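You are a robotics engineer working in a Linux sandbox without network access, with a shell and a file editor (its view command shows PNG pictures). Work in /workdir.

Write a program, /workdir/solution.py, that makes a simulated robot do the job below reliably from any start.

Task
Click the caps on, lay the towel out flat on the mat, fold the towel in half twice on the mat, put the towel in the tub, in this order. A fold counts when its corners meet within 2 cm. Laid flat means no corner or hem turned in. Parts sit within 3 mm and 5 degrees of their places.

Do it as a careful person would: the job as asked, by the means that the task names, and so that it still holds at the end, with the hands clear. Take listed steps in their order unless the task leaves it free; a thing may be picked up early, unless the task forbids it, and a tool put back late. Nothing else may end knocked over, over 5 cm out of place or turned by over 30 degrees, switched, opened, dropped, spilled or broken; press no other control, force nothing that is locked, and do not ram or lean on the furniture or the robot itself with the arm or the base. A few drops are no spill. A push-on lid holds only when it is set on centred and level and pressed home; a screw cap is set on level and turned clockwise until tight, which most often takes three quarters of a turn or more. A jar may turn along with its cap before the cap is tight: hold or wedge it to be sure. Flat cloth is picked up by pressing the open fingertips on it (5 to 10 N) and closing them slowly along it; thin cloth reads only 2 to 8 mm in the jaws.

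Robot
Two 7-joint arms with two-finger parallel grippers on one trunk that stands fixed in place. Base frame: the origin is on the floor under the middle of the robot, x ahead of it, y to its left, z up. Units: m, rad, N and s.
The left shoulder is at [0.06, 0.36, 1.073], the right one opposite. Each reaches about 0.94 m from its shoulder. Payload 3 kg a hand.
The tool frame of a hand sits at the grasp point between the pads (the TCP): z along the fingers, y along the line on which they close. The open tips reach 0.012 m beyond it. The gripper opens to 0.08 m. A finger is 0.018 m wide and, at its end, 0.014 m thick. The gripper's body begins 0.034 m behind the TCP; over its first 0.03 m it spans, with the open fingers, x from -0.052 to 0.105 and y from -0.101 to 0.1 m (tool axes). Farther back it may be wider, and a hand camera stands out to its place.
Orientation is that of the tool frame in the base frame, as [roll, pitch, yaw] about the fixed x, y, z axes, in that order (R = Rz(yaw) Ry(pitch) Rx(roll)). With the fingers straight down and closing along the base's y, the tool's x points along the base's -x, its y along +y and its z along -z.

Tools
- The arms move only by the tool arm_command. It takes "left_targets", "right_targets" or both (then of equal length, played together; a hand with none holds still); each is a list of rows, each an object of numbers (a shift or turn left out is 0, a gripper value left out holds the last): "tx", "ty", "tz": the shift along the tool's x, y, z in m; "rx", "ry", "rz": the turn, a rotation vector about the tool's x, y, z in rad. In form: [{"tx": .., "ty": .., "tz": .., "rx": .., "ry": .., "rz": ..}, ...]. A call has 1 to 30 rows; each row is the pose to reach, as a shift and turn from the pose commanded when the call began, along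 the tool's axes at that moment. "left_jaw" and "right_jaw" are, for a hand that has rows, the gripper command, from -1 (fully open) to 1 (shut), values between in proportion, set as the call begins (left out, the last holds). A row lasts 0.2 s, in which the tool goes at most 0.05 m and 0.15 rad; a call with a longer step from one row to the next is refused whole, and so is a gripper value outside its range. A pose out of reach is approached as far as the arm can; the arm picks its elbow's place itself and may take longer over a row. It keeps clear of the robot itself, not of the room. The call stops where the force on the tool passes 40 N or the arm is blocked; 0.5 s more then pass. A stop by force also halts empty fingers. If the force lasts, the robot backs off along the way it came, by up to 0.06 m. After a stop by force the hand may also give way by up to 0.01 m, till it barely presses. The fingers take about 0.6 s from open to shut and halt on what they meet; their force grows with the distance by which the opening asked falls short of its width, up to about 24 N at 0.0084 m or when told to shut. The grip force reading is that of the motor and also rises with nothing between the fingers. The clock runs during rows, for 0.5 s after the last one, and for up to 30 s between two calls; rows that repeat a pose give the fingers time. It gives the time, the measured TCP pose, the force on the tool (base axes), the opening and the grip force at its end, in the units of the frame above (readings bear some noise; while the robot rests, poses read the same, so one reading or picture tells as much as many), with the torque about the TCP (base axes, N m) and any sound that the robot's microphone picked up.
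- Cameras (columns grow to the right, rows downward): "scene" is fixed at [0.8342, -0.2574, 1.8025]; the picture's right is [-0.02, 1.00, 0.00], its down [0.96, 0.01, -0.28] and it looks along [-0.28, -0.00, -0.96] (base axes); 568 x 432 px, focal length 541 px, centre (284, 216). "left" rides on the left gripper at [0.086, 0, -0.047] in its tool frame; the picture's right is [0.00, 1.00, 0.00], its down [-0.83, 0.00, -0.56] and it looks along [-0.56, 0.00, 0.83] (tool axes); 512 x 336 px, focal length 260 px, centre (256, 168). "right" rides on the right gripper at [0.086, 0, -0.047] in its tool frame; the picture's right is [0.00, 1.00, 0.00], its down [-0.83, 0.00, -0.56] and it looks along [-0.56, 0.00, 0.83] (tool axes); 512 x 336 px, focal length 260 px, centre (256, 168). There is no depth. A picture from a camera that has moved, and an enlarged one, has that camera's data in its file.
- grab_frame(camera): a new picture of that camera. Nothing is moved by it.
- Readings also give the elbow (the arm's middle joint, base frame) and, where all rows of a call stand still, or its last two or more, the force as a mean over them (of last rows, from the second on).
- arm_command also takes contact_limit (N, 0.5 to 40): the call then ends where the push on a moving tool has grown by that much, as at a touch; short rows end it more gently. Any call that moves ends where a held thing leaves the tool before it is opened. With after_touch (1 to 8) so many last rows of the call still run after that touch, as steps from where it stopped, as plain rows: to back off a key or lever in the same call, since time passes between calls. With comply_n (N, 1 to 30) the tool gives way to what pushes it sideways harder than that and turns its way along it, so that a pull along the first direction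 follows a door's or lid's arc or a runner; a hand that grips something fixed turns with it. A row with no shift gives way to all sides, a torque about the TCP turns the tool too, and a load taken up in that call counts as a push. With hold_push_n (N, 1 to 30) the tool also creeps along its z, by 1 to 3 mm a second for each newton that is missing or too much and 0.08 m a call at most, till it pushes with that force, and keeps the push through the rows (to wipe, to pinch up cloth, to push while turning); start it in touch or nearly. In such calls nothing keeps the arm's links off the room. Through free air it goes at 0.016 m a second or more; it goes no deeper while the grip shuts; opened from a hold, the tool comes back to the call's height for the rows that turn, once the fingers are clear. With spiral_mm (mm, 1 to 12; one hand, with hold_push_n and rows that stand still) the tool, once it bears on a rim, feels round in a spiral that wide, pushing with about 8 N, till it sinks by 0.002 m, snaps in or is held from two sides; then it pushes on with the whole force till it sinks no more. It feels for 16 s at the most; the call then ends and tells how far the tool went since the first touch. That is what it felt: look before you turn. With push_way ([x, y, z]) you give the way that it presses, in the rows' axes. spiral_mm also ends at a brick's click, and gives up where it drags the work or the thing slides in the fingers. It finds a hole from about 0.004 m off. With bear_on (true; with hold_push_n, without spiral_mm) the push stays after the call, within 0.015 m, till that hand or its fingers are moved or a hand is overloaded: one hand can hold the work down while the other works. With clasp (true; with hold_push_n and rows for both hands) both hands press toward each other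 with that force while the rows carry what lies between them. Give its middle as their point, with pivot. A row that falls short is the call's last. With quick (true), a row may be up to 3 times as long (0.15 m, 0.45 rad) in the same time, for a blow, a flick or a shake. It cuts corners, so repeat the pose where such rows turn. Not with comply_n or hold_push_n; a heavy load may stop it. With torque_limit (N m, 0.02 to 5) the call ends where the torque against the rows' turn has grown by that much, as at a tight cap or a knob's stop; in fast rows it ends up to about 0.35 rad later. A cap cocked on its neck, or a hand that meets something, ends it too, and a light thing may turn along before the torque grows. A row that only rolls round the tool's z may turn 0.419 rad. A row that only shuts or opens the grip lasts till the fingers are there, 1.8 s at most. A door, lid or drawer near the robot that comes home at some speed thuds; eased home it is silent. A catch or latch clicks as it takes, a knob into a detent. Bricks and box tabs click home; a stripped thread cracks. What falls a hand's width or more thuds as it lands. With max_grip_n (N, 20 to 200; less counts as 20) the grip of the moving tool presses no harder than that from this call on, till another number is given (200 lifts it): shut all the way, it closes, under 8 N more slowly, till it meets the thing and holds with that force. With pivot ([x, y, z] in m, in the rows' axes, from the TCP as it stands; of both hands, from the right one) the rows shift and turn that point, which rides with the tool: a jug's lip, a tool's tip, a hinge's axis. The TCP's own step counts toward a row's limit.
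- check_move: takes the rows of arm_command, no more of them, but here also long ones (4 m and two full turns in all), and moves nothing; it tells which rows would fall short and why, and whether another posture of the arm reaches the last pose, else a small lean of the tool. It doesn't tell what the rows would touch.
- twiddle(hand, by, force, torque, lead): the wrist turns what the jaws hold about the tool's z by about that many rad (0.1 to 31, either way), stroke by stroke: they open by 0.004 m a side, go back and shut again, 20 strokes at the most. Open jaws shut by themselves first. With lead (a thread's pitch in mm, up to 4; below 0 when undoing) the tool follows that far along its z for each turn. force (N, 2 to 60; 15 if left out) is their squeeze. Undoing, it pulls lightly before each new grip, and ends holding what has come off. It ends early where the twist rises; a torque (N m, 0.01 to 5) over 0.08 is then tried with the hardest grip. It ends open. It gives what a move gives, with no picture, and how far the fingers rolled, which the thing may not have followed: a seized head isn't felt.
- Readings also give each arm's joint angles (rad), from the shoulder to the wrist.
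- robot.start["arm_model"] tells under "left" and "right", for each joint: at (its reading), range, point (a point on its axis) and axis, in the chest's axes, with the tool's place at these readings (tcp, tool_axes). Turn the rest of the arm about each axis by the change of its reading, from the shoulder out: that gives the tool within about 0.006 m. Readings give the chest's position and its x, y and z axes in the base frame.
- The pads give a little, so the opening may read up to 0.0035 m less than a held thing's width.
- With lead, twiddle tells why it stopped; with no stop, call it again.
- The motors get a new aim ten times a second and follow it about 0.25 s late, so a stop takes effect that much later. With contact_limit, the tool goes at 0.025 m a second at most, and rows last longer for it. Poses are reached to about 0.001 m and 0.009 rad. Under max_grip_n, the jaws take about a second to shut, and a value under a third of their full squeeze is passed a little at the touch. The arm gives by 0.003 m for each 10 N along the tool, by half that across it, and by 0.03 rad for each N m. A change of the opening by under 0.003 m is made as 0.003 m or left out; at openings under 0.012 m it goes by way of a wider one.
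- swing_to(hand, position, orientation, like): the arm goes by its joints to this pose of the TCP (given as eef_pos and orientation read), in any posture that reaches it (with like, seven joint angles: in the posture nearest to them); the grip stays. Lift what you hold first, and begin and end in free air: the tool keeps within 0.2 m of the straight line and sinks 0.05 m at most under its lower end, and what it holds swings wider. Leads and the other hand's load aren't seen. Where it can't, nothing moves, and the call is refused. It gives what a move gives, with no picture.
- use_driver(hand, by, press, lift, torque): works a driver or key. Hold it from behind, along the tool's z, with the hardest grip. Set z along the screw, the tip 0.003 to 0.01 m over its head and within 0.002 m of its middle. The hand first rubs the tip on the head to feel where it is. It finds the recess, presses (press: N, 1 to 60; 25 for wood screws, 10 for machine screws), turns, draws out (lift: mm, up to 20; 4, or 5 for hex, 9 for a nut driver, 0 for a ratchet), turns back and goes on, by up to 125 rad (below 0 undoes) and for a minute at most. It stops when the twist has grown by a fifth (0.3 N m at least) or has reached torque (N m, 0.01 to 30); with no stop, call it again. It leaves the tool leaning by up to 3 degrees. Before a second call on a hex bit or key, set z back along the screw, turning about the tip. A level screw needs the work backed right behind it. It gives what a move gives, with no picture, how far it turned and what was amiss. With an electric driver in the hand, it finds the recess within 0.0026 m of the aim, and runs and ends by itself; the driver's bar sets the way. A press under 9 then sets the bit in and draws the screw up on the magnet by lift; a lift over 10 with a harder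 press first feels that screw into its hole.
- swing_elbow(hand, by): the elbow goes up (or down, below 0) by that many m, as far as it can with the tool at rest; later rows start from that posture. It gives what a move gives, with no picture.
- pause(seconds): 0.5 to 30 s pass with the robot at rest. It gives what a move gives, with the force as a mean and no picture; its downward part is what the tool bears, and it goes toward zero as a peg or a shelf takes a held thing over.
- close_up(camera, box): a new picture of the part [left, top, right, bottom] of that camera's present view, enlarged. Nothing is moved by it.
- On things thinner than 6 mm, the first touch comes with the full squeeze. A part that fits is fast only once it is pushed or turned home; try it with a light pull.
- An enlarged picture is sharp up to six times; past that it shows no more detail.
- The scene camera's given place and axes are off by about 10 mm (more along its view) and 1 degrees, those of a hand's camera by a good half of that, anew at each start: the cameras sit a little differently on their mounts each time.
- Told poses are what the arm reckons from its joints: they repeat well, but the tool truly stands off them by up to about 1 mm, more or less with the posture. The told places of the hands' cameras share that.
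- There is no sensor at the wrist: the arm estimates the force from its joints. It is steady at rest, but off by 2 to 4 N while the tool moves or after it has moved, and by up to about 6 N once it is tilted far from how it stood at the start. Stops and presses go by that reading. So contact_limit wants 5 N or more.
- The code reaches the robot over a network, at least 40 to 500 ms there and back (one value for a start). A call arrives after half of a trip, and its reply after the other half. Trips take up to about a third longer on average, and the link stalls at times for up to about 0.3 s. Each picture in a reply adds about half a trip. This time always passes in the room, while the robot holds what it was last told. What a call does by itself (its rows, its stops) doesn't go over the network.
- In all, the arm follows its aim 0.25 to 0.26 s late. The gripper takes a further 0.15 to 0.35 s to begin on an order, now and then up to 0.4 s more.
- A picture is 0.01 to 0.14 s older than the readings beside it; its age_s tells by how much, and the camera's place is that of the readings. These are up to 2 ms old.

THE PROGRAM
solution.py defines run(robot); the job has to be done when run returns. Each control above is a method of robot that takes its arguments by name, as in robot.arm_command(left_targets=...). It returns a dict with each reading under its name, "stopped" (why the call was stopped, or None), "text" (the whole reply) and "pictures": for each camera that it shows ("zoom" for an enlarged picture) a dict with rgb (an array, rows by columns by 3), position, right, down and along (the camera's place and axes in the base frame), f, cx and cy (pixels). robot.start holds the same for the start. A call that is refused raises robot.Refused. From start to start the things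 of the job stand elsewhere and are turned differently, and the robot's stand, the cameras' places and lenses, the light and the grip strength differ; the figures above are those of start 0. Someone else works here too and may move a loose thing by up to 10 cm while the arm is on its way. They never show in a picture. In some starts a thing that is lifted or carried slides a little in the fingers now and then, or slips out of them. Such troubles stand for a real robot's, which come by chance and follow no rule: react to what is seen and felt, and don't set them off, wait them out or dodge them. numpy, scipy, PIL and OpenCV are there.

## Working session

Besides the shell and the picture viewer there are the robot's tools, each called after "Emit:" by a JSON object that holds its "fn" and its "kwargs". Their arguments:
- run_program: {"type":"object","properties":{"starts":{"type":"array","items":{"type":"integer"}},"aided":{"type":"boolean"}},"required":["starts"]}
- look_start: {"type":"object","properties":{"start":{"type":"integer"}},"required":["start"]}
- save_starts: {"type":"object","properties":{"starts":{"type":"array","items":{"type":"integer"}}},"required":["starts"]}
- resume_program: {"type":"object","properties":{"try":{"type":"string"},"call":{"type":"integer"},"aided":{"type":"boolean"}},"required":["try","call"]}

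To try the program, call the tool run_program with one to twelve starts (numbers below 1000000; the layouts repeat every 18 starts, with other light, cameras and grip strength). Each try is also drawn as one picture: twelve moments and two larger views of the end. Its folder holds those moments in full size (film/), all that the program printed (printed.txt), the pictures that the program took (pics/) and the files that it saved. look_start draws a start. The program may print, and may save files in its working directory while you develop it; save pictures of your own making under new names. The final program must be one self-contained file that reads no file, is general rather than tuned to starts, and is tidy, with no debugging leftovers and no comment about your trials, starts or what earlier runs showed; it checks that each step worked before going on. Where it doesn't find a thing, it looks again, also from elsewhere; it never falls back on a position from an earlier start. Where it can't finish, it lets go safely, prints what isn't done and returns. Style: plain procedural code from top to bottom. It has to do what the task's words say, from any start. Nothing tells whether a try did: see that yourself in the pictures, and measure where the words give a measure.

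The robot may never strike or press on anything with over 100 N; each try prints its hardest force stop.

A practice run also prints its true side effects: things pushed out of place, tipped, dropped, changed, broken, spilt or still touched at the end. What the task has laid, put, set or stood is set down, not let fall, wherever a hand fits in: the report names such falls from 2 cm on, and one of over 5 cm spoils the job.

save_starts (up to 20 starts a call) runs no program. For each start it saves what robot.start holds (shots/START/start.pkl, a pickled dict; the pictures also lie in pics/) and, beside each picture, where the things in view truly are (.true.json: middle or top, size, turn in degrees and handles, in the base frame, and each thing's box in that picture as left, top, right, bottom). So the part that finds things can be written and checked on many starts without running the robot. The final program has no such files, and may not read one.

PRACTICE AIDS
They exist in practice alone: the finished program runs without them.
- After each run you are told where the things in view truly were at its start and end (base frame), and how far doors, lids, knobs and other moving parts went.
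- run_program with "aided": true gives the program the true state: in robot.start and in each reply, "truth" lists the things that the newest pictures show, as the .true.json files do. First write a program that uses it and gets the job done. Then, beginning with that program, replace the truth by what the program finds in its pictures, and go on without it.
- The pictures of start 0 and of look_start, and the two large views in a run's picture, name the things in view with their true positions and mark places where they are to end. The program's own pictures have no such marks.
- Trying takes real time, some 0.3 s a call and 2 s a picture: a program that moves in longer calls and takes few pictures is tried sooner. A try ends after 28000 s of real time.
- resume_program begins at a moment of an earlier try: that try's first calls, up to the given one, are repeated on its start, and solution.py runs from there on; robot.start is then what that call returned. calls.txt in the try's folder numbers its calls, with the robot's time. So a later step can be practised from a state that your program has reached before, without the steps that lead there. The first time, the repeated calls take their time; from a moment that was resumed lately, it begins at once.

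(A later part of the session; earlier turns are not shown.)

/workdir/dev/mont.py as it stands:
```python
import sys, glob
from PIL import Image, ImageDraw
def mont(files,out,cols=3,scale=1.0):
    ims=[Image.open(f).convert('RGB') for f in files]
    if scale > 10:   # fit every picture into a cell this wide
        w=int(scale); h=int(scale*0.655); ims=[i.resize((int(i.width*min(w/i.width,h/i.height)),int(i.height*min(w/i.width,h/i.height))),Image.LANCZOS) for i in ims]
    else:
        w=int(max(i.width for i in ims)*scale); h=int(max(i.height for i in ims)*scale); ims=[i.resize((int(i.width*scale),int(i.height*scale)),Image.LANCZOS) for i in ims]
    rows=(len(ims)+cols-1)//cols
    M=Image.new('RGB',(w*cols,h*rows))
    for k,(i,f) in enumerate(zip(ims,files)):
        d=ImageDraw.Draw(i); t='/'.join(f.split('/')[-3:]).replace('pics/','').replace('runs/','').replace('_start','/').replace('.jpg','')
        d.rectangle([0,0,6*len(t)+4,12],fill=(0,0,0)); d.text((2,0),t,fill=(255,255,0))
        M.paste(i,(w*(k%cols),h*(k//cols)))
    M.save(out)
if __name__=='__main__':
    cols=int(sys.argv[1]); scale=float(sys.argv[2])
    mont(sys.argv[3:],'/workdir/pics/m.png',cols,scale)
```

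View /workdir/pics/m.png

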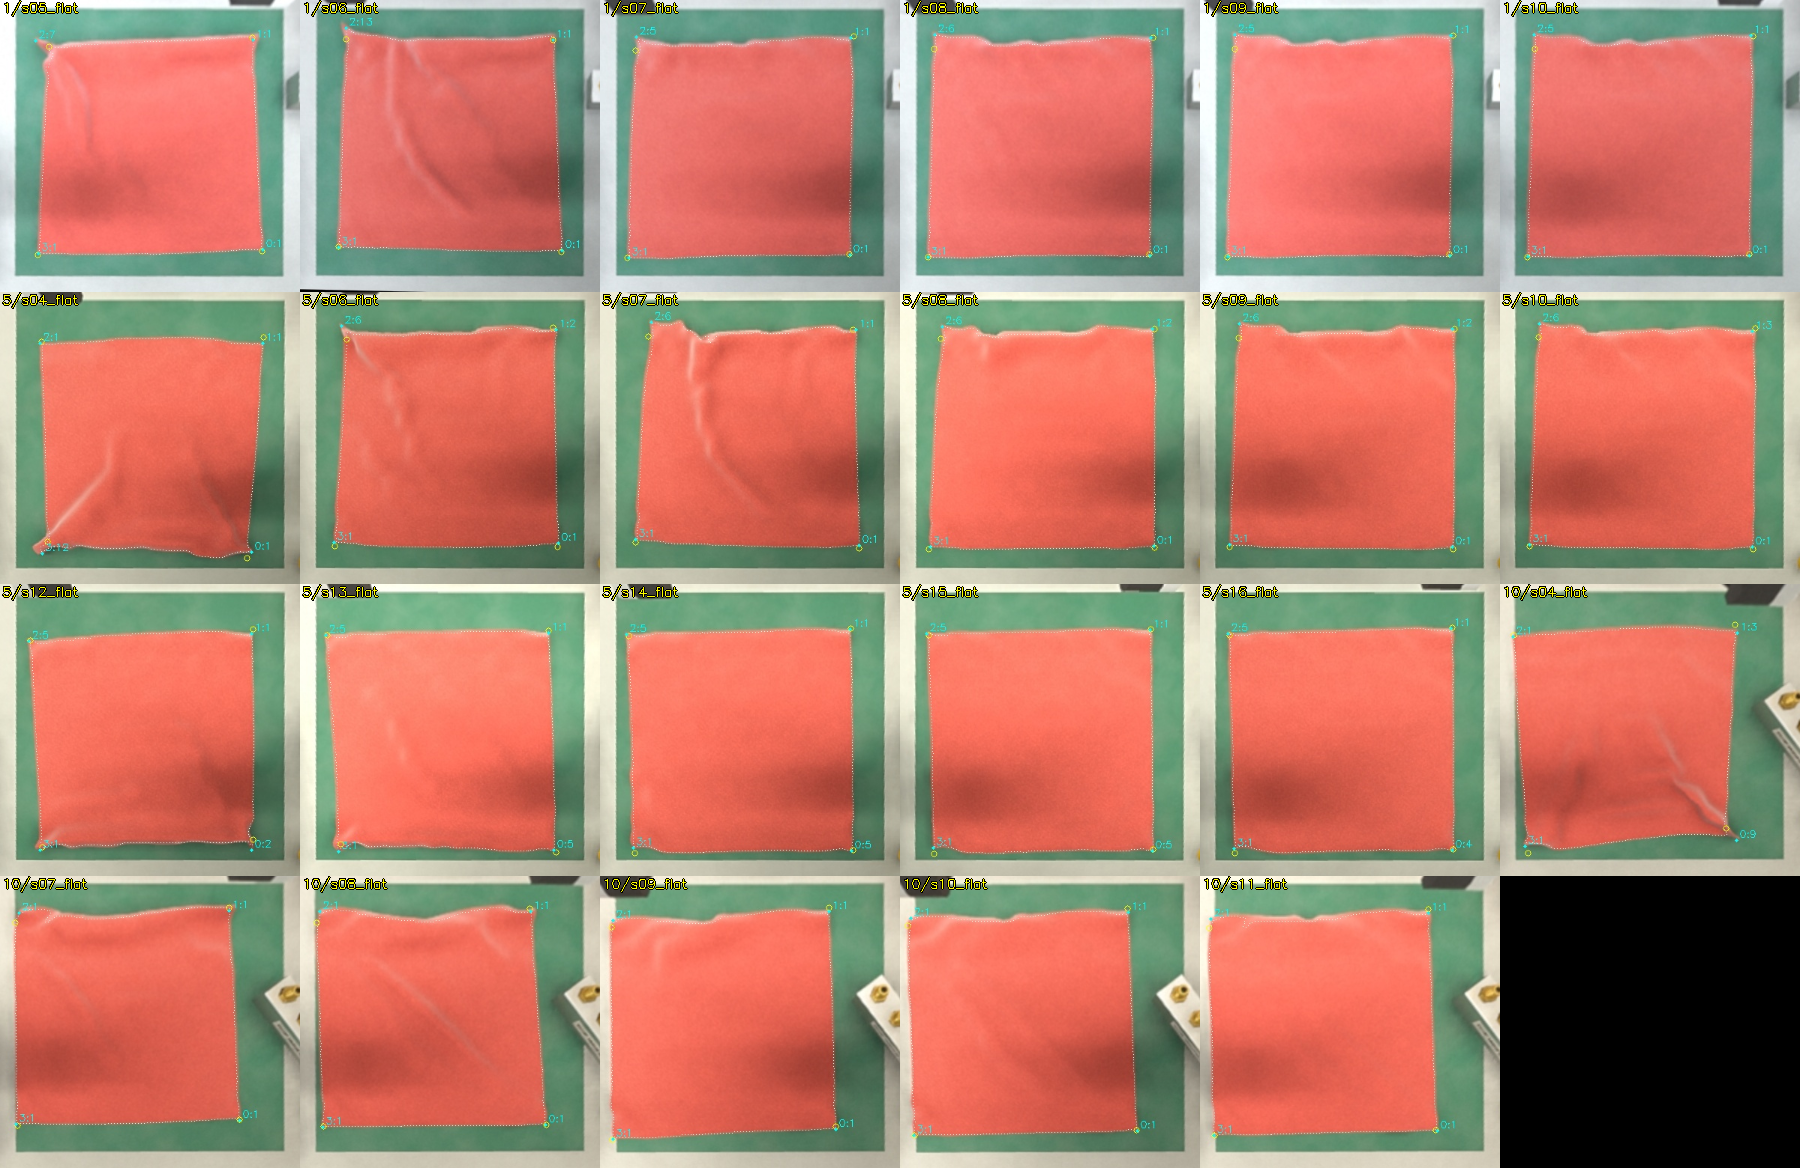

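```bash
cd /workdir; python3 dev/mont.py 3 600 runs/067_start0/s*_fin.jpg runs/067_start7/s*_fin.jpg runs/067_start14/s*_fin.jpg runs/067_start0/s*_FOLD2.jpg runs/067_start7/s*_FOLD2.jpg runs/067_start14/s*_FOLD2.jpg runs/067_start4/s*_FOLD2.jpg runs/067_start7/s*_TUB.jpg runs/067_start14/s*_TUB.jpg; for s in 0 7 14 4; do echo == $s;  awk '/offset2/{f=1} f{print} /TUB MAX|FAILED/{if(f)exit}' runs/067_start$s/notes.txt | grep -v "POSTURE\|room\|tight\|tub \[" | sed 's/^\[\([0-9]*\) [0-9]*s\]/\1/; s/\b0\.\([0-9]\)/.\1/g' | cut -c1-80 | tr '\n' '|'; echo; done
```

```text
== 0
154 offset2 -2.0 -.9|158 ridge 2.0 l z5.2 F5.1 gap4.8 |158 ridge 2.0 r z5.1 F6.7 gap7.8 |159 hung MAX33 -140,-147,28 -138,-132,21 -143,-115,20 -140,-115,29|160 laid MAX14 -149,-30,7 -152,-34,3 -151,-30,2 -152,-20,2|161 release [-.146  .1  ] [-.013  .101]|177 FOLD2 (.149,.149,.9616)|177 FOLD2 MAX14 -149,-29,8 -152,-33,3 -152,-29,2 -152,-19,2|178 regrip [-.142  .111] [-.017  .109]|185 fin l z13.5 F0.0 gap3.1 |185 fin r z11.7 F0.6 gap0.0 |185 fin MAX13 -141,-25,9 -145,-30,3 -151,-29,2 -152,-20,2|187 FAILED|
== 7
272 offset2 -3.8 -3.8|276 ridge 2.0 l z5.3 F4.1 gap3.9 |276 ridge 2.0 r z5.1 F4.8 gap2.1 |277 hung MAX45 -155,-140,41 -153,-132,37 -132,-123,6 -134,-122,22|278 laid MAX38 -161,-16,7 -162,-16,2 -137,-45,2 -144,-27,4|279 release [-.148  .1  ] [-.014  .1  ]|295 FOLD2 (.1608,.1655,.8651)|295 FOLD2 MAX38 -161,-17,6 -163,-16,2 -137,-45,2 -144,-27,4|296 regrip [-.137  .114] [-.022  .107]|303 fin l z12.0 F2.3 gap2.1 |303 fin r z12.9 F4.7 gap4.2 |303 fin MAX53 -169,0,4 -163,-11,2 -136,-42,2 -144,-27,5|304 hung MAX107 -175,254,79 -124,218,38 -92,210,26 -149,265,46|305 laid MAX86 -176,255,5 -129,229,17 -98,229,31 -123,277,15|310 ODD  ['right hand out of reach, approached as far as the arm can: row 5 (row|317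 TUB (.1676,.1765,.8051)|317 TUB MAX84 -175,256,5 -129,229,13 -99,229,29 -124,276,15|
== 14
170 offset2 -4.8 -3.8|174 ridge 2.0 l z5.7 F4.9 gap3.7 |174 ridge 2.0 r z5.0 F8.2 gap4.0 |175 hung MAX37 -144,-133,39 -145,-126,34 -130,-113,10 -133,-111,20|176 laid MAX29 -151,-18,5 -151,-19,2 -134,-42,3 -137,-31,2|177 release [-.146  .1  ] [-.012  .099]|193 FOLD2 (.1586,.1591,.9052)|193 FOLD2 MAX30 -151,-17,5 -151,-19,2 -134,-42,3 -137,-31,2|194 regrip [-.142  .113] [-.017  .117]|201 fin l z14.0 F5.6 gap3.3 |201 fin r z13.4 F2.9 gap3.0 |201 fin MAX34 -144,-9,6 -143,-13,4 -131,-41,3 -137,-31,2|202 hung MAX44 -170,249,80 -165,254,73 -154,250,39 -155,254,43|203 laid MAX24 -172,250,7 -168,250,6 -163,249,5 -165,273,5|212 TUB (.147,.156,.9289)|212 TUB MAX24 -174,251,7 -169,250,6 -165,249,5 -166,273,5|
== 4
185 offset2 -2.1 1.1|189 ridge 2.0 l z4.6 F3.2 gap2.3 |189 ridge 2.0 r z5.4 F8.9 gap6.1 |190 hung MAX93 -77,-100,34 -27,-95,2 -40,-20,2 -86,-84,29|191 laid MAX113 -78,-31,10 17,-71,2 -36,-19,2 -87,-27,13|192 release [-.097  .099] [.037 .102]|208 FOLD2 (.1806,.1914,.7325)|208 FOLD2 MAX112 -76,-30,10 18,-69,2 -36,-19,2 -85,-26,13|208 FAILED|
```

View /workdir/pics/m.png

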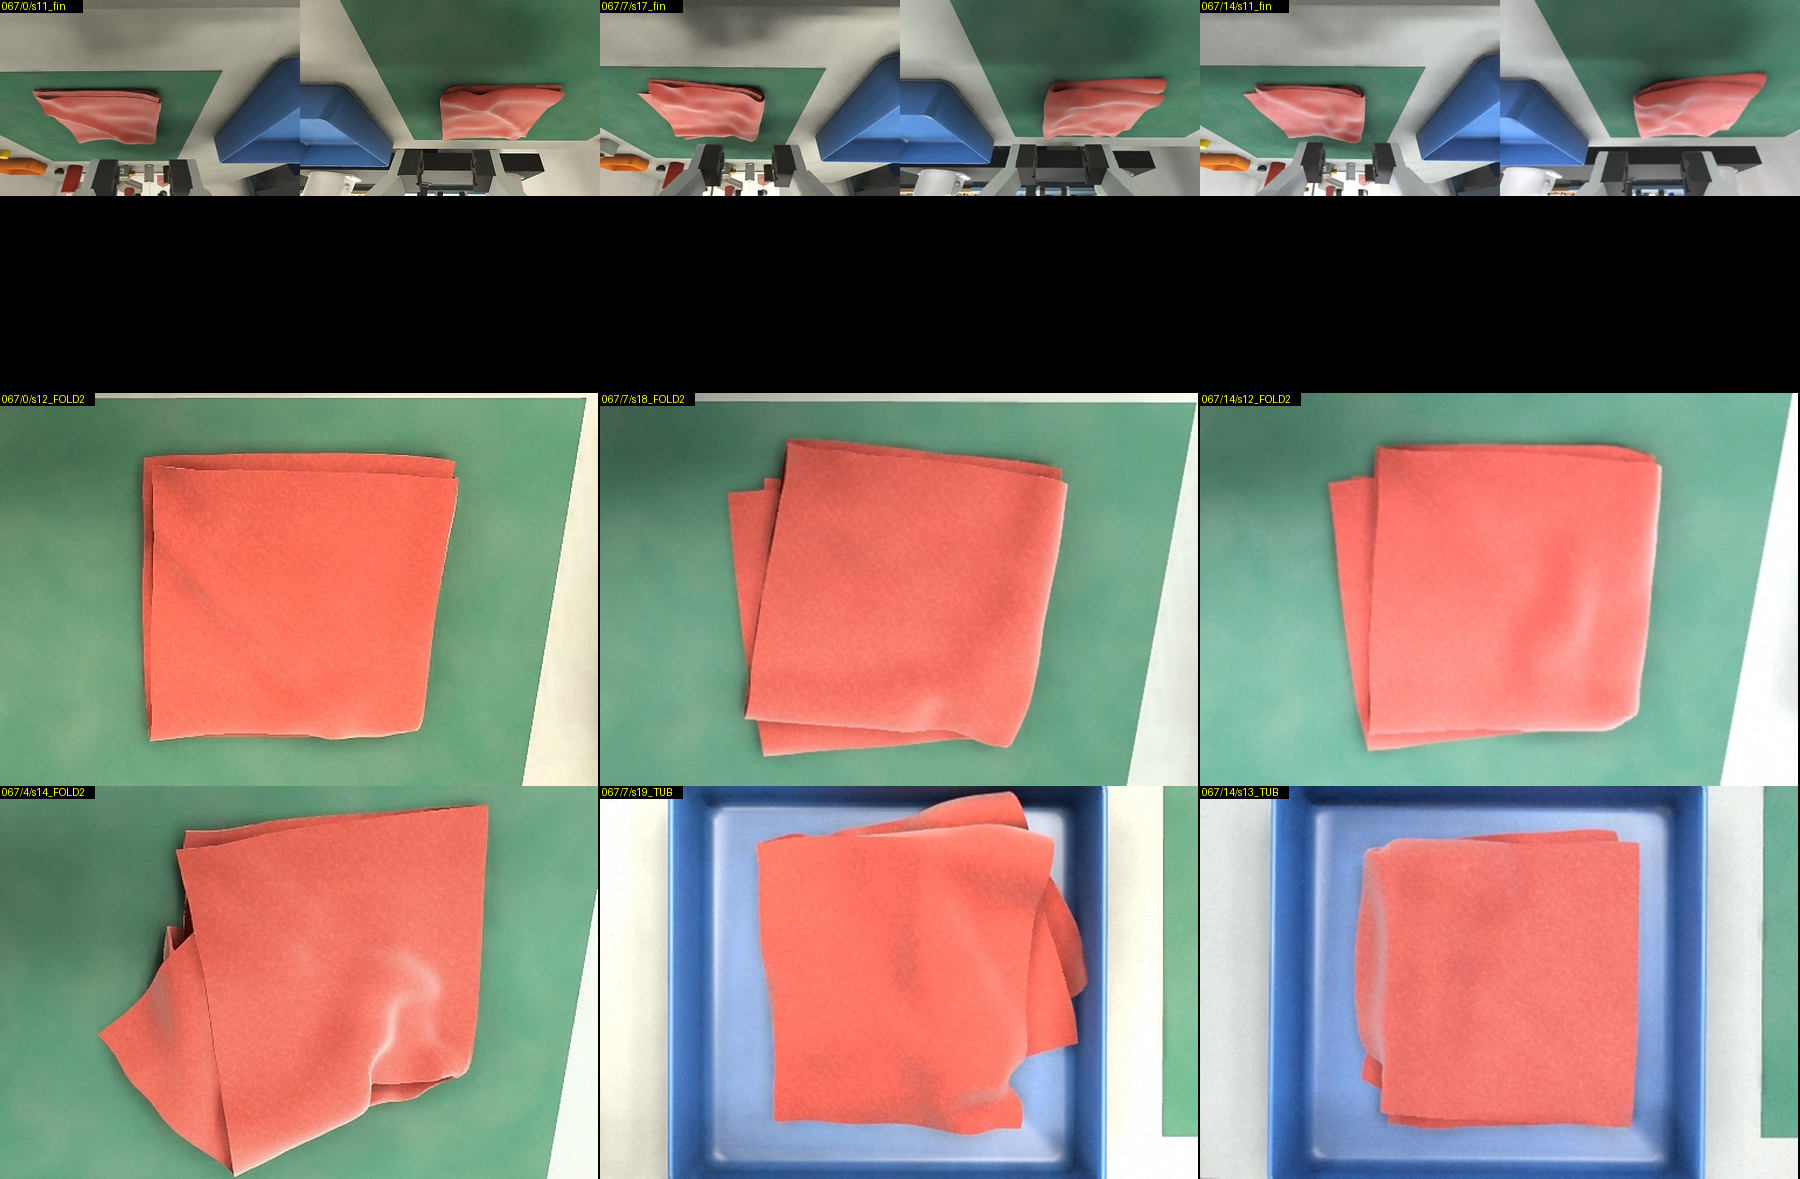

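```bash
cd /workdir && wc -l src/*.py dev/*.py && cat src/a_base.py
```

```text
   520 src/a_base.py
   265 src/b_caps.py
   626 src/c_cloth.py
   239 src/d_fold.py
   440 dev/a_base_geo.py
   373 dev/c_cloth_v1.py
   403 dev/c_cloth_v2.py
   461 dev/c_cloth_v3.py
   484 dev/c_cloth_v4.py
   554 dev/c_cloth_v5.py
   556 dev/c_cloth_v6.py
   556 dev/c_cloth_v7.py
   598 dev/c_cloth_v8.py
   607 dev/c_cloth_v9.py
    11 dev/cache.py
     8 dev/crop.py
   179 dev/d_fold_v1.py
   179 dev/d_fold_v2.py
   187 dev/d_fold_v3.py
   230 dev/d_fold_v4.py
   261 dev/d_fold_v5.py
   107 dev/dev.py
    16 dev/dry.py
    52 dev/e0.py
    19 dev/e1.py
    11 dev/e2.py
    30 dev/e3.py
    37 dev/e4.py
    60 dev/e5.py
    33 dev/f1.py
    29 dev/f2.py
    52 dev/fake.py
    11 dev/fl.py
    16 dev/grid.py
    12 dev/kin.py
     9 dev/lg.py
   138 dev/lib0.py
    12 dev/logp.py
    18 dev/mont.py
    17 dev/off.py
    20 dev/st.py
    18 dev/t1.py
    12 dev/t10.py
    17 dev/t11.py
    42 dev/t12.py
    14 dev/t13.py
    34 dev/t14.py
    10 dev/t15.py
     4 dev/t16.py
    13 dev/t17.py
    24 dev/t18.py
    12 dev/t19.py
    42 dev/t2.py
    17 dev/t20.py
    29 dev/t21.py
    11 dev/t22.py
    10 dev/t23.py
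     7 dev/t24.py
    13 dev/t25.py
     9 dev/t26.py
     7 dev/t27.py
    14 dev/t28.py
    12 dev/t29.py
    12 dev/t3.py
    14 dev/t30.py
    14 dev/t31.py
    15 dev/t32.py
    12 dev/t4.py
    12 dev/t5.py
     8 dev/t6.py
    41 dev/t7.py
     9 dev/t8.py
    11 dev/t9.py
    14 dev/t_kin.py
    22 dev/viz.py
    24 dev/w1.py
    33 dev/w2.py
    24 dev/w3.py
    24 dev/w4.py
    37 dev/x1.py
    26 dev/x2.py
    29 dev/x3.py
    17 dev/x4.py
    12 dev/x5.py
    33 dev/x6.py
    33 dev/x7.py
     5 dev/x8.py
    17 dev/x9.py
     6 dev/y1.py
    56 dev/y2.py
    40 dev/y3.py
    40 dev/y4.py
    66 dev/z1.py
    32 dev/z2.py
    57 dev/z3.py
    61 dev/z4.py
     9 dev/z5.py
    17 dev/z6.py
    13 dev/z7.py
    23 dev/z8.py
    35 dev/z9.py
    73 dev/zc.py
    27 dev/zm.py
  9860 total
"""Click the port caps on, lay the towel flat on the mat, fold it twice and put it in the tub.

A hand's pose is [x, y, z, yaw, lean_x, lean_y]: the TCP, the turn about the vertical (0: closing
along y, camera on the robot's side) and how far the fingers lean toward +x and +y (rad).
"""
import itertools
from types import SimpleNamespace

import cv2
import numpy as np
from scipy.optimize import least_squares
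from scipy.spatial.transform import Rotation

TABLE = 0.74
MAT_TOP = 0.741
MAT_SIDE = 0.36
TIP = 0.012                     # the fingertips reach this far beyond the TCP
SIDES = ("left", "right")
OTHER = {"left": "right", "right": "left"}
INWARD = {"left": -1, "right": 1}
CHEST = np.array([0.0, 0.0, 1.073])
SHOULDER = {side: CHEST + [0.06, -0.36 * INWARD[side], 0.0] for side in SIDES}
FINGERS_DOWN = np.diag([-1.0, 1.0, -1.0])

# The bench around the mat's middle, as boxes (x from, x to, y from, y to, top).
BENCH = np.array([
    [-2.0, 2.0, -1.0, -0.395, 3.0],         # wall
    [-0.35, 1.0, 0.555, 1.5, 0.88],         # side counter
    [-0.15, 0.6, 0.585, 1.5, 0.96],         # things on the counter
    [0.05, 0.6, 0.61, 1.5, 1.22],           # press
    [0.33, 0.7, -0.21, 0.21, 1.01],         # leaflet
    [0.22, 0.27, -0.165, -0.115, 0.815],    # filter bell
    [0.22, 0.29, -0.09, 0.06, 0.78],        # filter base
    [0.245, 0.265, -0.025, -0.005, 0.867],  # its stem
    [0.22, 0.25, 0.085, 0.115, 0.79],       # new screen
    [0.235, 0.265, 0.145, 0.175, 0.79],     # burnt screen
    [0.26, 0.30, 0.20, 0.24, 0.751],        # screen retainer
    [0.135, 0.225, -0.33, -0.21, 0.77],     # scrap tray
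])

W = SimpleNamespace()           # the robot, its last readings and what has been found so far


class Unfinished(Exception):
    """A step could not be done."""


# ---------------------------------------------------------------- geometry

def unit(v):
    v = np.asarray(v, float)
    return v / max(np.linalg.norm(v), 1e-9)


def heading(v):
    return float(np.arctan2(v[1], v[0]))


def toward(angle):
    return np.array([np.cos(angle), np.sin(angle)])


def left_of(v):
    return np.array([-v[1], v[0]])


def wrap(angle, period=2 * np.pi):
    return (angle + period / 2) % period - period / 2


def pose_at(xy, z, yaw=0.0, lean=(0.0, 0.0)):
    return np.array([xy[0], xy[1], z, yaw, lean[0], lean[1]], float)


def raised(pose, by):
    return pose + [0, 0, by, 0, 0, 0]


def axes_of(pose):
    """The tool's axes at a pose, or at each of several."""
    pose = np.asarray(pose)
    lean = Rotation.from_rotvec(pose[..., [5, 4, 3]] * [1, -1, 0])
    return (lean * Rotation.from_rotvec(pose[..., 3:4] * [0, 0, 1])).as_matrix() @ FINGERS_DOWN


# ---------------------------------------------------------------- room for the arms

def arm_frames(side, joints):
    """For rows of joint angles: a point on each joint's axis, the axes, the TCP and the tool's axes."""
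    model = W.robot.start["arm_model"][side]
    turn, shift = np.tile(np.eye(3), (len(joints), 1, 1)), np.tile(CHEST, (len(joints), 1))
    points, axes = [], []
    for angle, point, axis in zip((joints - model["at"]).T, model["point"], model["axis"]):
        points.append(turn @ point + shift)
        axes.append(turn @ axis)
        cross = np.cross(np.eye(3), axis)
        angle = angle[:, None, None]
        turn = turn @ (np.eye(3) + np.sin(angle) * cross + (1 - np.cos(angle)) * (cross @ cross))
        shift = points[-1] - turn @ point
    return (np.stack(points, 1), np.stack(axes, 1), turn @ model["tcp"] + shift,
            turn @ np.transpose(model["tool_axes"]))


def posture(side, poses, tuck=0.0):
    """Joint angles for poses, with the elbow up and `tuck` m inward, and how far each falls short."""
    poses = np.atleast_2d(poses)
    wanted, limits = axes_of(poses), np.array(W.robot.start["arm_model"][side]["range"])
    out = poses[:, :2] - 0.207 * wanted[:, :2, 2] - SHOULDER[side][:2]
    bearing = np.arctan2(out[:, 1], out[:, 0])
    inward = INWARD[side] * np.c_[-np.sin(bearing), np.cos(bearing), 0 * bearing]
    joints = np.tile([8 * tuck, 0.4, -8 * tuck, 2.0, 0.0, 0.8, 0.0], (len(poses), 1))
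    joints[:, 0] += INWARD[side] * bearing
    joints[:, 6] += INWARD[side] * (bearing - poses[:, 3])
    easy = np.diag([0, 0, 0.002, 0, 0.004, 0, 0])
    for _ in range(16):
        points, axes, tcp, tool = arm_frames(side, joints)
        miss = np.c_[poses[:, :3] - tcp, 0.15 * np.cross(tool, wanted, axis=1).sum(2)]
        elbow = np.cross(axes, points[:, 3:4] - points) @ inward[..., None] * (np.arange(7) < 3)[:, None]
        slopes = np.concatenate([np.cross(axes, tcp[:, None] - points), 0.3 * axes, 0.06 * elbow,
                                 np.broadcast_to(easy, (len(poses), 7, 7))], 2)
        errors = np.c_[miss, 0.06 * (tuck - ((points[:, 3] - SHOULDER[side]) * inward).sum(1)), -joints @ easy]
        change = np.linalg.solve(slopes @ slopes.transpose(0, 2, 1) + 2e-5 * np.eye(7), slopes @ errors[..., None])[..., 0]
        joints = joints + change / np.maximum(1, abs(change).max(1, keepdims=True) / 0.4)
        joints = np.clip(joints, limits[:, 0] + [0.1, 0.1, 0.1, 0.55, 0.1, 0.1, 0.1], limits[:, 1] - 0.06)
    return joints, np.linalg.norm(miss, axis=1)


def followed(side, joints, start, end):
    """The postures that the arm passes on a straight way, and how far it falls short at the end."""
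    limits = np.array(W.robot.start["arm_model"][side]["range"])
    steps = 2 + int(np.linalg.norm(end[:3] - start[:3]) / 0.02 + np.linalg.norm(end[3:] - start[3:]) / 0.1)
    poses, path = np.linspace(start, end, steps), []
    for position, wanted in zip(poses[:, :3], axes_of(poses)):
        for _ in range(3):
            points, axes, tcp, tool = (part[0] for part in arm_frames(side, joints[None]))
            miss = np.r_[position - tcp, 0.5 * np.cross(tool, wanted, axis=0).sum(1)]
            free = (joints > limits[:, 0]) & (joints < limits[:, 1])
            slopes = np.c_[np.cross(axes, tcp - points), axes] * np.where(free, 1, 0.1)[:, None]
            change = slopes @ np.linalg.solve(slopes.T @ slopes + 1e-4 * np.eye(6), miss)
            joints = np.clip(joints + change * np.where(free, 1, 0.1), limits[:, 0], limits[:, 1])
        path.append(joints)
    return np.array(path), float(np.linalg.norm(miss * [1, 1, 1, 0.2, 0.2, 0.2]))


def hand_balls(gap):
    """Balls (x, y, z, radius) in tool axes that cover the hand; the last six are the fingers."""
    balls = [(x, y, z, 0.008) for x in (-0.018, 0.018) for y in np.linspace(-0.093, 0.093, 11)
             for z in (-0.042, -0.09)]
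    balls += [(-0.044, y, z, 0.008) for y in (-0.01, 0.01) for z in (-0.046, -0.07)]
    balls += [(0.09, 0, -0.054, 0.02), (0.055, 0, -0.068, 0.012), (0, 0, -0.13, 0.048)]
    balls += [(0, way * (gap / 2 + out), z, 0.009) for way in (-1, 1)
              for out, z in ((0.006, 0.002), (0.008, -0.012), (0.016, -0.027))]
    return np.array(balls)


def arm_balls(side, joints, gap):
    """For rows of joint angles, the centres and radii of balls that cover the links and the hand."""
    points, axes, tcp, tool = arm_frames(side, joints)
    elbow, wrist, forearm, along = points[:, 3], points[:, 5], INWARD[side] * axes[:, 4], tool[..., 2]
    across = -INWARD[side] * np.cross(along, tcp - wrist) / 0.088
    links = [(tcp - 0.207 * along, 0.05), (tcp - 0.257 * along, 0.048), (wrist, 0.06),
             (wrist + 0.075 * across, 0.055), (wrist - 0.12 * forearm + 0.07 * across, 0.04),
             (wrist - 0.24 * forearm, 0.065), (elbow + 0.065 * axes[:, 3], 0.065),
             (elbow - 0.065 * axes[:, 3], 0.065)]
    hand = hand_balls(gap)
    centres = np.concatenate([np.stack([centre for centre, _ in links], 1),
                              tcp[:, None] + hand[:, :3] @ tool.transpose(0, 2, 1)], 1)
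    return centres, np.r_[[radius + 0.01 for _, radius in links], hand[:, 3]]


def box_gap(centres, radii, boxes):
    """For each set of balls, the least distance to boxes that stand up from the floor."""
    p = centres[..., None, :]
    d = np.stack([np.maximum(boxes[:, 0] - p[..., 0], p[..., 0] - boxes[:, 1]),
                  np.maximum(boxes[:, 2] - p[..., 1], p[..., 1] - boxes[:, 3]),
                  p[..., 2] - boxes[:, 4]], -1)
    outside = np.linalg.norm(np.maximum(d, 0), axis=-1) + np.minimum(d.max(-1), 0)
    return (outside - radii[:, None]).min((-1, -2))


def clearance(side, joints, gap=0.0, things=None):
    """For rows of joint angles, the arm's least distance from the bench and the things on it."""
    centres, radii = arm_balls(side, joints, gap)
    gaps = [box_gap(centres - [*W.mat, 0], radii, BENCH), (centres[..., 2] - radii)[:, :-6].min(1) - TABLE + 0.004]
    for middle, yaw, boxes in W.things.values() if things is None else things:
        turn = Rotation.from_rotvec([0, 0, yaw]).as_matrix()
        gaps.append(box_gap((centres - [*middle, 0]) @ turn, radii, boxes))
    return np.min(gaps, 0)


def room(side, poses, gap=0.0, things=None, tuck=0.0):
    """The clearance at each pose; below zero also where the pose is out of reach."""
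    joints, miss = posture(side, poses, tuck)
    return np.where(miss < 0.001, clearance(side, joints, gap, things), -0.01 - miss)


def room_between(joints):
    """The least distance between the two arms, for rows of joint angles ({side: rows})."""
    (a, a_radii), (b, b_radii) = (arm_balls(side, np.atleast_2d(joints[side]), 0.05) for side in SIDES)
    return (np.linalg.norm(a[:, :, None] - b[:, None], axis=-1) - a_radii[:, None] - b_radii).min((1, 2))


def way_room(ways, starts):
    """The least room that the arms have on their ways ({side: poses}) from postures ({side: joints})."""
    paths, space = {side: joints_of(side) for side in SIDES}, 0.012
    for side, way in ways.items():
        path = [starts[side][None]]
        for start, end in zip(way, way[1:]):
            leg, miss = followed(side, path[-1][-1], start, end)
            path.append(leg[np.linspace(0, len(leg) - 1, 7, dtype=int)[1:]])
            space = min(space, 0.012 - 3 * max(miss - 0.002, 0))
        paths[side] = np.vstack(path)
        space = min(space, clearance(side, paths[side], 0.03).min())
    return min(space, room_between(paths).min())


def within_reach(side, pose):
    """The pose, leaned away from the shoulder or toward it as far as is needed to reach it."""
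    distance = np.linalg.norm(pose[:3] - SHOULDER[side])
    if 0.37 < distance < 0.55:
        return pose
    out = unit(pose[:2] - SHOULDER[side][:2]) * (1.2 if distance > 0.5 else -0.5)
    leaned = pose + np.outer(np.linspace(0, 1, 25), [0, 0, 0, 0, *out])
    return leaned[np.maximum(posture(side, leaned)[1], 0.0008).argmin()]


# ---------------------------------------------------------------- motion

def call(control, **arguments):
    reply = getattr(W.robot, control)(**arguments)
    W.now.update(reply)
    W.snaps += "snap" in reply.get("heard", "")
    return reply


def measured(side):
    axes = Rotation.from_euler("xyz", W.now[side + "_orientation"]).as_matrix()
    return np.array(W.now[side + "_eef_pos"]), axes


def joints_of(side):
    return np.array(W.now[side + "_joint angles"])


def pose_of(side):
    position, axes = measured(side)
    lean = unit(axes[:2, 2]) * np.arccos(np.clip(-axes[2, 2], -1, 1))
    upright = axes_of(pose_at((0, 0), 0, 0, lean)) @ FINGERS_DOWN
    yaw = heading(-(upright.T @ axes)[:, 0])
    guess = heading(position - SHOULDER[side]) - INWARD[side] * joints_of(side)[6]
    return np.array([*position, guess + wrap(yaw - guess), *lean])


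def opening(side):
    return W.now[side + "_finger_gap"]


def jaw_value(gap):
    return float(np.clip(1 - gap / 0.04, -1, 1))


def row_to(origin, pose):
    position, axes = origin
    shift = axes.T @ (pose[:3] - position)
    turn = Rotation.from_matrix(axes.T @ axes_of(pose)).as_rotvec()
    return dict(zip(("tx", "ty", "tz", "rx", "ry", "rz"), map(float, (*shift, *turn))))


def move(ways, step=0.045, gaps=None, rest=0, **options):
    """Take hands through their poses together ({side: poses}); returns why it stopped, if it did."""
    ways = {side: np.vstack([pose_of(side), poses]) for side, poses in ways.items()}
    legs = np.diff(np.stack(list(ways.values())), axis=1)
    cost = np.maximum(np.linalg.norm(legs[..., :3], axis=-1) / step,
                      np.linalg.norm(legs[..., 3:], axis=-1) / 0.13).max(0) + 1e-6
    knots = np.r_[0, np.cumsum(cost)]
    times = np.linspace(0, knots[-1], int(np.ceil(knots[-1])) + 1)[1:]
    times = np.r_[times, [knots[-1]] * rest]
    paths = {side: np.stack([np.interp(times, knots, column) for column in way.T], 1)
             for side, way in ways.items()}
    origins = {side: measured(side) for side in ways}
    options.update({side + "_jaw": jaw_value(gap) for side, gap in (gaps or {}).items()})
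    for first in range(0, len(times), 30):
        part = {side: path[first:first + 30] for side, path in paths.items()}
        rows = {side + "_targets": [row_to(origins[side], pose) for pose in part[side]] for side in ways}
        stopped = call("arm_command", **rows, **options)["stopped"]
        if stopped:
            return stopped
        origins = {side: (part[side][-1, :3], axes_of(part[side][-1])) for side in ways}
    return None


def stand(sides, rows=1, gap=None, **options):
    """Keep hands where they are for some rows, with a new opening if one is given."""
    for side in sides:
        options[side + "_targets"] = [{"tz": 0.0}] * rows
        if gap is not None:
            options[side + "_jaw"] = jaw_value(gap)
    return call("arm_command", **options)


def swing(side, pose, joints):
    """Take a hand to a pose by its joints, so that the arm ends in a known posture; if need be, a little further out first."""
    for out in (0.0, 0.04, 0.08):
        aim = within_reach(side, pose + pose_at((out, 0.0), 0.0)) if out else pose
        angles = Rotation.from_matrix(axes_of(aim)).as_euler("xyz")
        try:
            call("swing_to", hand=side, position=aim[:3].tolist(), orientation=angles.tolist(), like=joints.tolist())
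        except W.robot.Refused as e:
            say('REFUSED', out, e)
            continue
        if not out:
            return
        break
    move({side: pose})


def travel(side, goal, gap=None, height=0.90, tuck=0.0, above=0.0):
    """Take a hand to a pose, or to a point `above` it, by a way that is clear of the room and the other arm."""
    here, hover, ways = pose_of(side), raised(goal, above), []
    arrived = followed(side, posture(side, goal, tuck)[0][0], goal, hover)[0][-1]
    for lift, inset in ((0, 0), (0, 0.05), (0.03, 0.05), (0.03, 0.1), (0.08, 0.1), (0.15, 0.15)):
        ends, legs, short = [], [], 0.0
        for pose, joints in ((here, joints_of(side)), (hover, arrived)):
            end = pose.copy()
            if end[2] < height + lift + 0.03 * bool(inset):
                end[:3] = *(end[:2] + inset * unit(W.mat + [-0.05, 0] - end[:2])), max(end[2], height + lift)
                end = within_reach(side, end)
            leg, miss = followed(side, joints, pose, end)
            ends, legs, short = ends + [end], legs + [leg], max(short, miss - 0.002)
        path = np.vstack([legs[0][1:], np.linspace(legs[0][-1], legs[1][-1], 16), legs[1][:0:-1]])
        crossing = slice(len(legs[0]), len(legs[0]) + 14)
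        space = min(clearance(side, path[crossing], 0.06).min(), clearance(side, path).min() + 0.012, 0.012,
                    room_between({side: path, OTHER[side]: joints_of(OTHER[side])}).min() + 0.02) - 3 * short
        ways.append((space, ends, legs[1][-1]))
        if space == 0.012:
            break
    space, ends, joints = max(ways, key=lambda way: way[0])
    if space < 0.008: say('tight way', space)
    if np.linalg.norm(ends[0] - here) > 0.005:
        move({side: ends[0]})
    swing(side, ends[1], joints)
    if gap is not None or np.linalg.norm(ends[1] - hover) > 0.001:
        move({side: hover}, gaps=None if gap is None else {side: gap})


def parking(side):
    """A pose from which the arm hides nothing on the mat and leaves the other arm its room."""
    if side == "left":
        return pose_at((0.38, W.mat[1] + 0.56), 1.08, -np.pi / 2)
    return pose_at((0.44, min(W.mat[1] - 0.22, -0.37)), 1.02)


def holds_cloth(side):
    return 0.0011 < opening(side) < 0.022


def park(*sides):
    """Take hands out of the way, unless they hold the towel."""
    for side in sides:
        if not holds_cloth(side) and np.linalg.norm(pose_of(side)[:3] - parking(side)[:3]) > 0.01:
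            travel(side, parking(side))


# ---------------------------------------------------------------- cameras

def colour_cast(rgb):
    """The tint that a camera gives to the grey things which fill most of its view."""
    pixels = cv2.blur(rgb.astype(np.float32), (5, 5))[::4, ::4].reshape(-1, 3)
    pixels = pixels[(pixels.min(1) > 50) & (pixels.max(1) < 245)]
    tints, cast = pixels / pixels.mean(1, keepdims=True), np.ones(3, np.float32)
    for spread in (0.16, 0.08, 0.04):
        grey = abs(tints - cast).max(1) < spread
        if grey.sum() > 100:
            cast = np.median(tints[grey], 0)
    return cast


def corrected(picture, camera, error=None):
    """A picture with its camera's true place, from the error of the mount (turn, shift)."""
    error = W.error[camera] if error is None else error
    axes = np.stack([picture["right"], picture["down"], picture["along"]], 1)
    return SimpleNamespace(rgb=picture["rgb"], told=picture, camera=camera, f=picture["f"],
                           centre=np.array([picture["cx"], picture["cy"]]) - 0.5,
                           eye=picture["position"] + axes @ error[3:],
                           axes=axes @ cv2.Rodrigues(np.array(error[:3], float))[0])


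def look(camera):
    return corrected(call("grab_frame", camera=camera)["pictures"][camera], camera)


def expected_view(side, position, axes):
    """The camera of a hand whose tool is at this position, with these axes."""
    start = W.robot.start
    view = corrected(start["pictures"][side], side)
    turn = axes @ Rotation.from_euler("xyz", start[side + "_orientation"]).as_matrix().T
    view.eye, view.axes = position + turn @ (view.eye - start[side + "_eef_pos"]), turn @ view.axes
    return view


def close_look(camera, points, margin):
    """An enlarged picture of the part of a hand camera's view that holds the points."""
    view = expected_view(camera, *measured(camera))
    pixels, size = project(view, points), np.array(view.rgb.shape[1::-1])
    low = np.clip(pixels.min(0) - margin, 0, size - 40)
    high = np.clip(pixels.max(0) + margin, low + 40, size)
    reply = call("close_up", camera=camera, box=[int(v) for v in (*low, *high)])
    return corrected(reply["pictures"]["zoom"], camera)


def project(view, points):
    local = (np.asarray(points, float) - view.eye) @ view.axes
    return view.centre + view.f * local[..., :2] / np.maximum(local[..., 2:], 1e-3)


def on_plane(view, pixels, z):
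    flat = (np.asarray(pixels, float) - view.centre) / view.f
    rays = np.concatenate([flat, np.ones_like(flat[..., :1])], -1) @ view.axes.T
    return view.eye[:2] + rays[..., :2] * (z - view.eye[2]) / np.minimum(rays[..., 2:], -1e-3)


def from_above(view, image, corner, size, z, cell):
    """An image of the view laid onto the plane at z: rows run along x, columns along y."""
    x, y = np.meshgrid(*(corner[i] + np.arange(0, size[i], cell) for i in (0, 1)), indexing="ij")
    pixels = project(view, np.stack([x, y, np.full_like(x, z)], -1)).astype(np.float32)
    return cv2.remap(image, pixels[..., 0], pixels[..., 1], cv2.INTER_LINEAR)


def channels(view):
    smooth = cv2.GaussianBlur(view.rgb.astype(np.float32), (0, 0), 0.7) / W.cast[view.camera]
    return smooth[..., 0], smooth[..., 1], smooth[..., 2]


def contours_of(mask, least=0):
    found = cv2.findContours(mask.astype(np.uint8), cv2.RETR_EXTERNAL, cv2.CHAIN_APPROX_NONE)[0]
    return sorted((c[:, 0] for c in found if cv2.contourArea(c) > least), key=cv2.contourArea, reverse=True)


def looking(side, target, yaw, distance, slant):
    """The pose from which the hand's camera sees a point, looking `slant` off the vertical."""
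    pose = pose_at(target, 0, yaw, (slant - 0.597) * toward(yaw))
    sight = np.r_[np.sin(slant) * toward(yaw), -np.cos(slant)]
    pose[:3] = np.r_[target[:2], TABLE] - distance * sight - axes_of(pose) @ [0.086, 0, -0.047]
    return within_reach(side, pose)


# ---------------------------------------------------------------- the mat, and the cameras' true places

def greenness(view):
    r, g, b = channels(view)
    return np.where(g > 0.93 * b, (g - r) / (g + r + 10), 0).astype(np.float32)


def rough_mat(views):
    """The middle of the square that holds the most green, or None."""
    corner, cell = np.array([0.1, -1.0]), 0.004
    green = np.max([from_above(view, greenness(view), corner, (1.0, 1.6), MAT_TOP, cell) > 0.16
                    for view in views], 0)
    cover = cv2.blur(green.astype(np.float32), (int(MAT_SIDE / cell),) * 2, borderType=cv2.BORDER_CONSTANT)
    if cover.max() < 0.4:
        return None
    return corner + cell * np.argwhere(cover > cover.max() - 0.01).mean(0)


def mat_edge(view):
    """Pixels on the outline of the mat."""
    r, g, _ = channels(view)
    excess = (g - r) * cv2.dilate(np.uint8(greenness(view) > 0.16), np.ones((5, 5)))
    plateau = cv2.dilate(cv2.blur(excess, (3, 3)), np.ones((9, 9)))
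    outline = contours_of(cv2.resize(excess - 0.5 * plateau, None, fx=2, fy=2) > 0)[0][::6] / 2 - 0.25
    inside = (outline > 2).all(1) & (outline < np.array(view.rgb.shape[1::-1]) - 3).all(1)
    return outline[inside]


def fit_cameras(views):
    """Fit the mat's place, the hand cameras' mounts and the blur of edges to the mat's outline."""
    edges = [(SIDES.index(view.camera), view.told, mat_edge(view)) for view in views]

    def misfit(x):
        parts = [x[2:3] / 0.002, x[3:15] / np.tile([0.02] * 3 + [0.01] * 3, 2) * 0.3]
        for index, told, pixels in edges:
            view = corrected(told, SIDES[index], x[3 + 6 * index:9 + 6 * index])
            points = on_plane(view, pixels, MAT_TOP)
            local = (points - x[:2]) @ np.array([toward(x[2]), left_of(toward(x[2]))]).T
            distance = np.hypot(np.linalg.norm(points - view.eye[:2], axis=1), view.eye[2] - MAT_TOP)
            parts.append((abs(local).max(1) - MAT_SIDE / 2) * view.f / distance + 100 * x[15])
        return np.concatenate(parts)

    x = np.r_[W.mat, 0, W.error["left"], W.error["right"], 0.005]
    for scale in (10, 3, 1, 0.5):
        x = least_squares(misfit, x, loss="cauchy", f_scale=scale, x_scale=0.01, max_nfev=25).x
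    W.mat, W.error["left"], W.error["right"] = x[:2], x[3:9], x[9:15]
    return np.mean(abs(misfit(x)) < 1)


def find_mat():
    views = [corrected(W.robot.start["pictures"][name], name) for name in W.error]
    W.mat = rough_mat(views)
    if W.mat is None:
        move({side: pose_at((0.42, SHOULDER[side][1] * 0.9), 1.12) for side in SIDES})
        W.mat = rough_mat([look(name) for name in W.error])
    if W.mat is None:
        raise Unfinished("the mat was not found")
    sights = {"left": [((-0.05, 0.06), -1.5, 0.40), ((-0.08, 0.08), -0.8, 0.36), ((-0.13, 0.14), 0.3, 0.2)],
              "right": [((-0.05, -0.03), 0.0, 0.42), ((-0.10, 0.02), 1.2, 0.30), ((-0.12, -0.13), -1.2, 0.2)]}
    views = []
    for side in SIDES:
        park(OTHER[side])
        for offset, yaw, distance in sights[side]:
            travel(side, looking(side, W.mat + offset, yaw, distance, 0.5))
            views.append(look(side))
    if fit_cameras(views) < 0.5:
        raise Unfinished("the mat's outline does not fit the pictures")


def begin(robot):
    W.robot, W.now, W.things, W.twist, W.snaps = robot, dict(robot.start), {}, {}, 0
    W.leading, W.at_tip = 0, {}
    W.error = {name: np.zeros(6) for name in ("scene", *SIDES)}
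    W.cast = {name: colour_cast(robot.start["pictures"][name]["rgb"]) for name in W.error}
```

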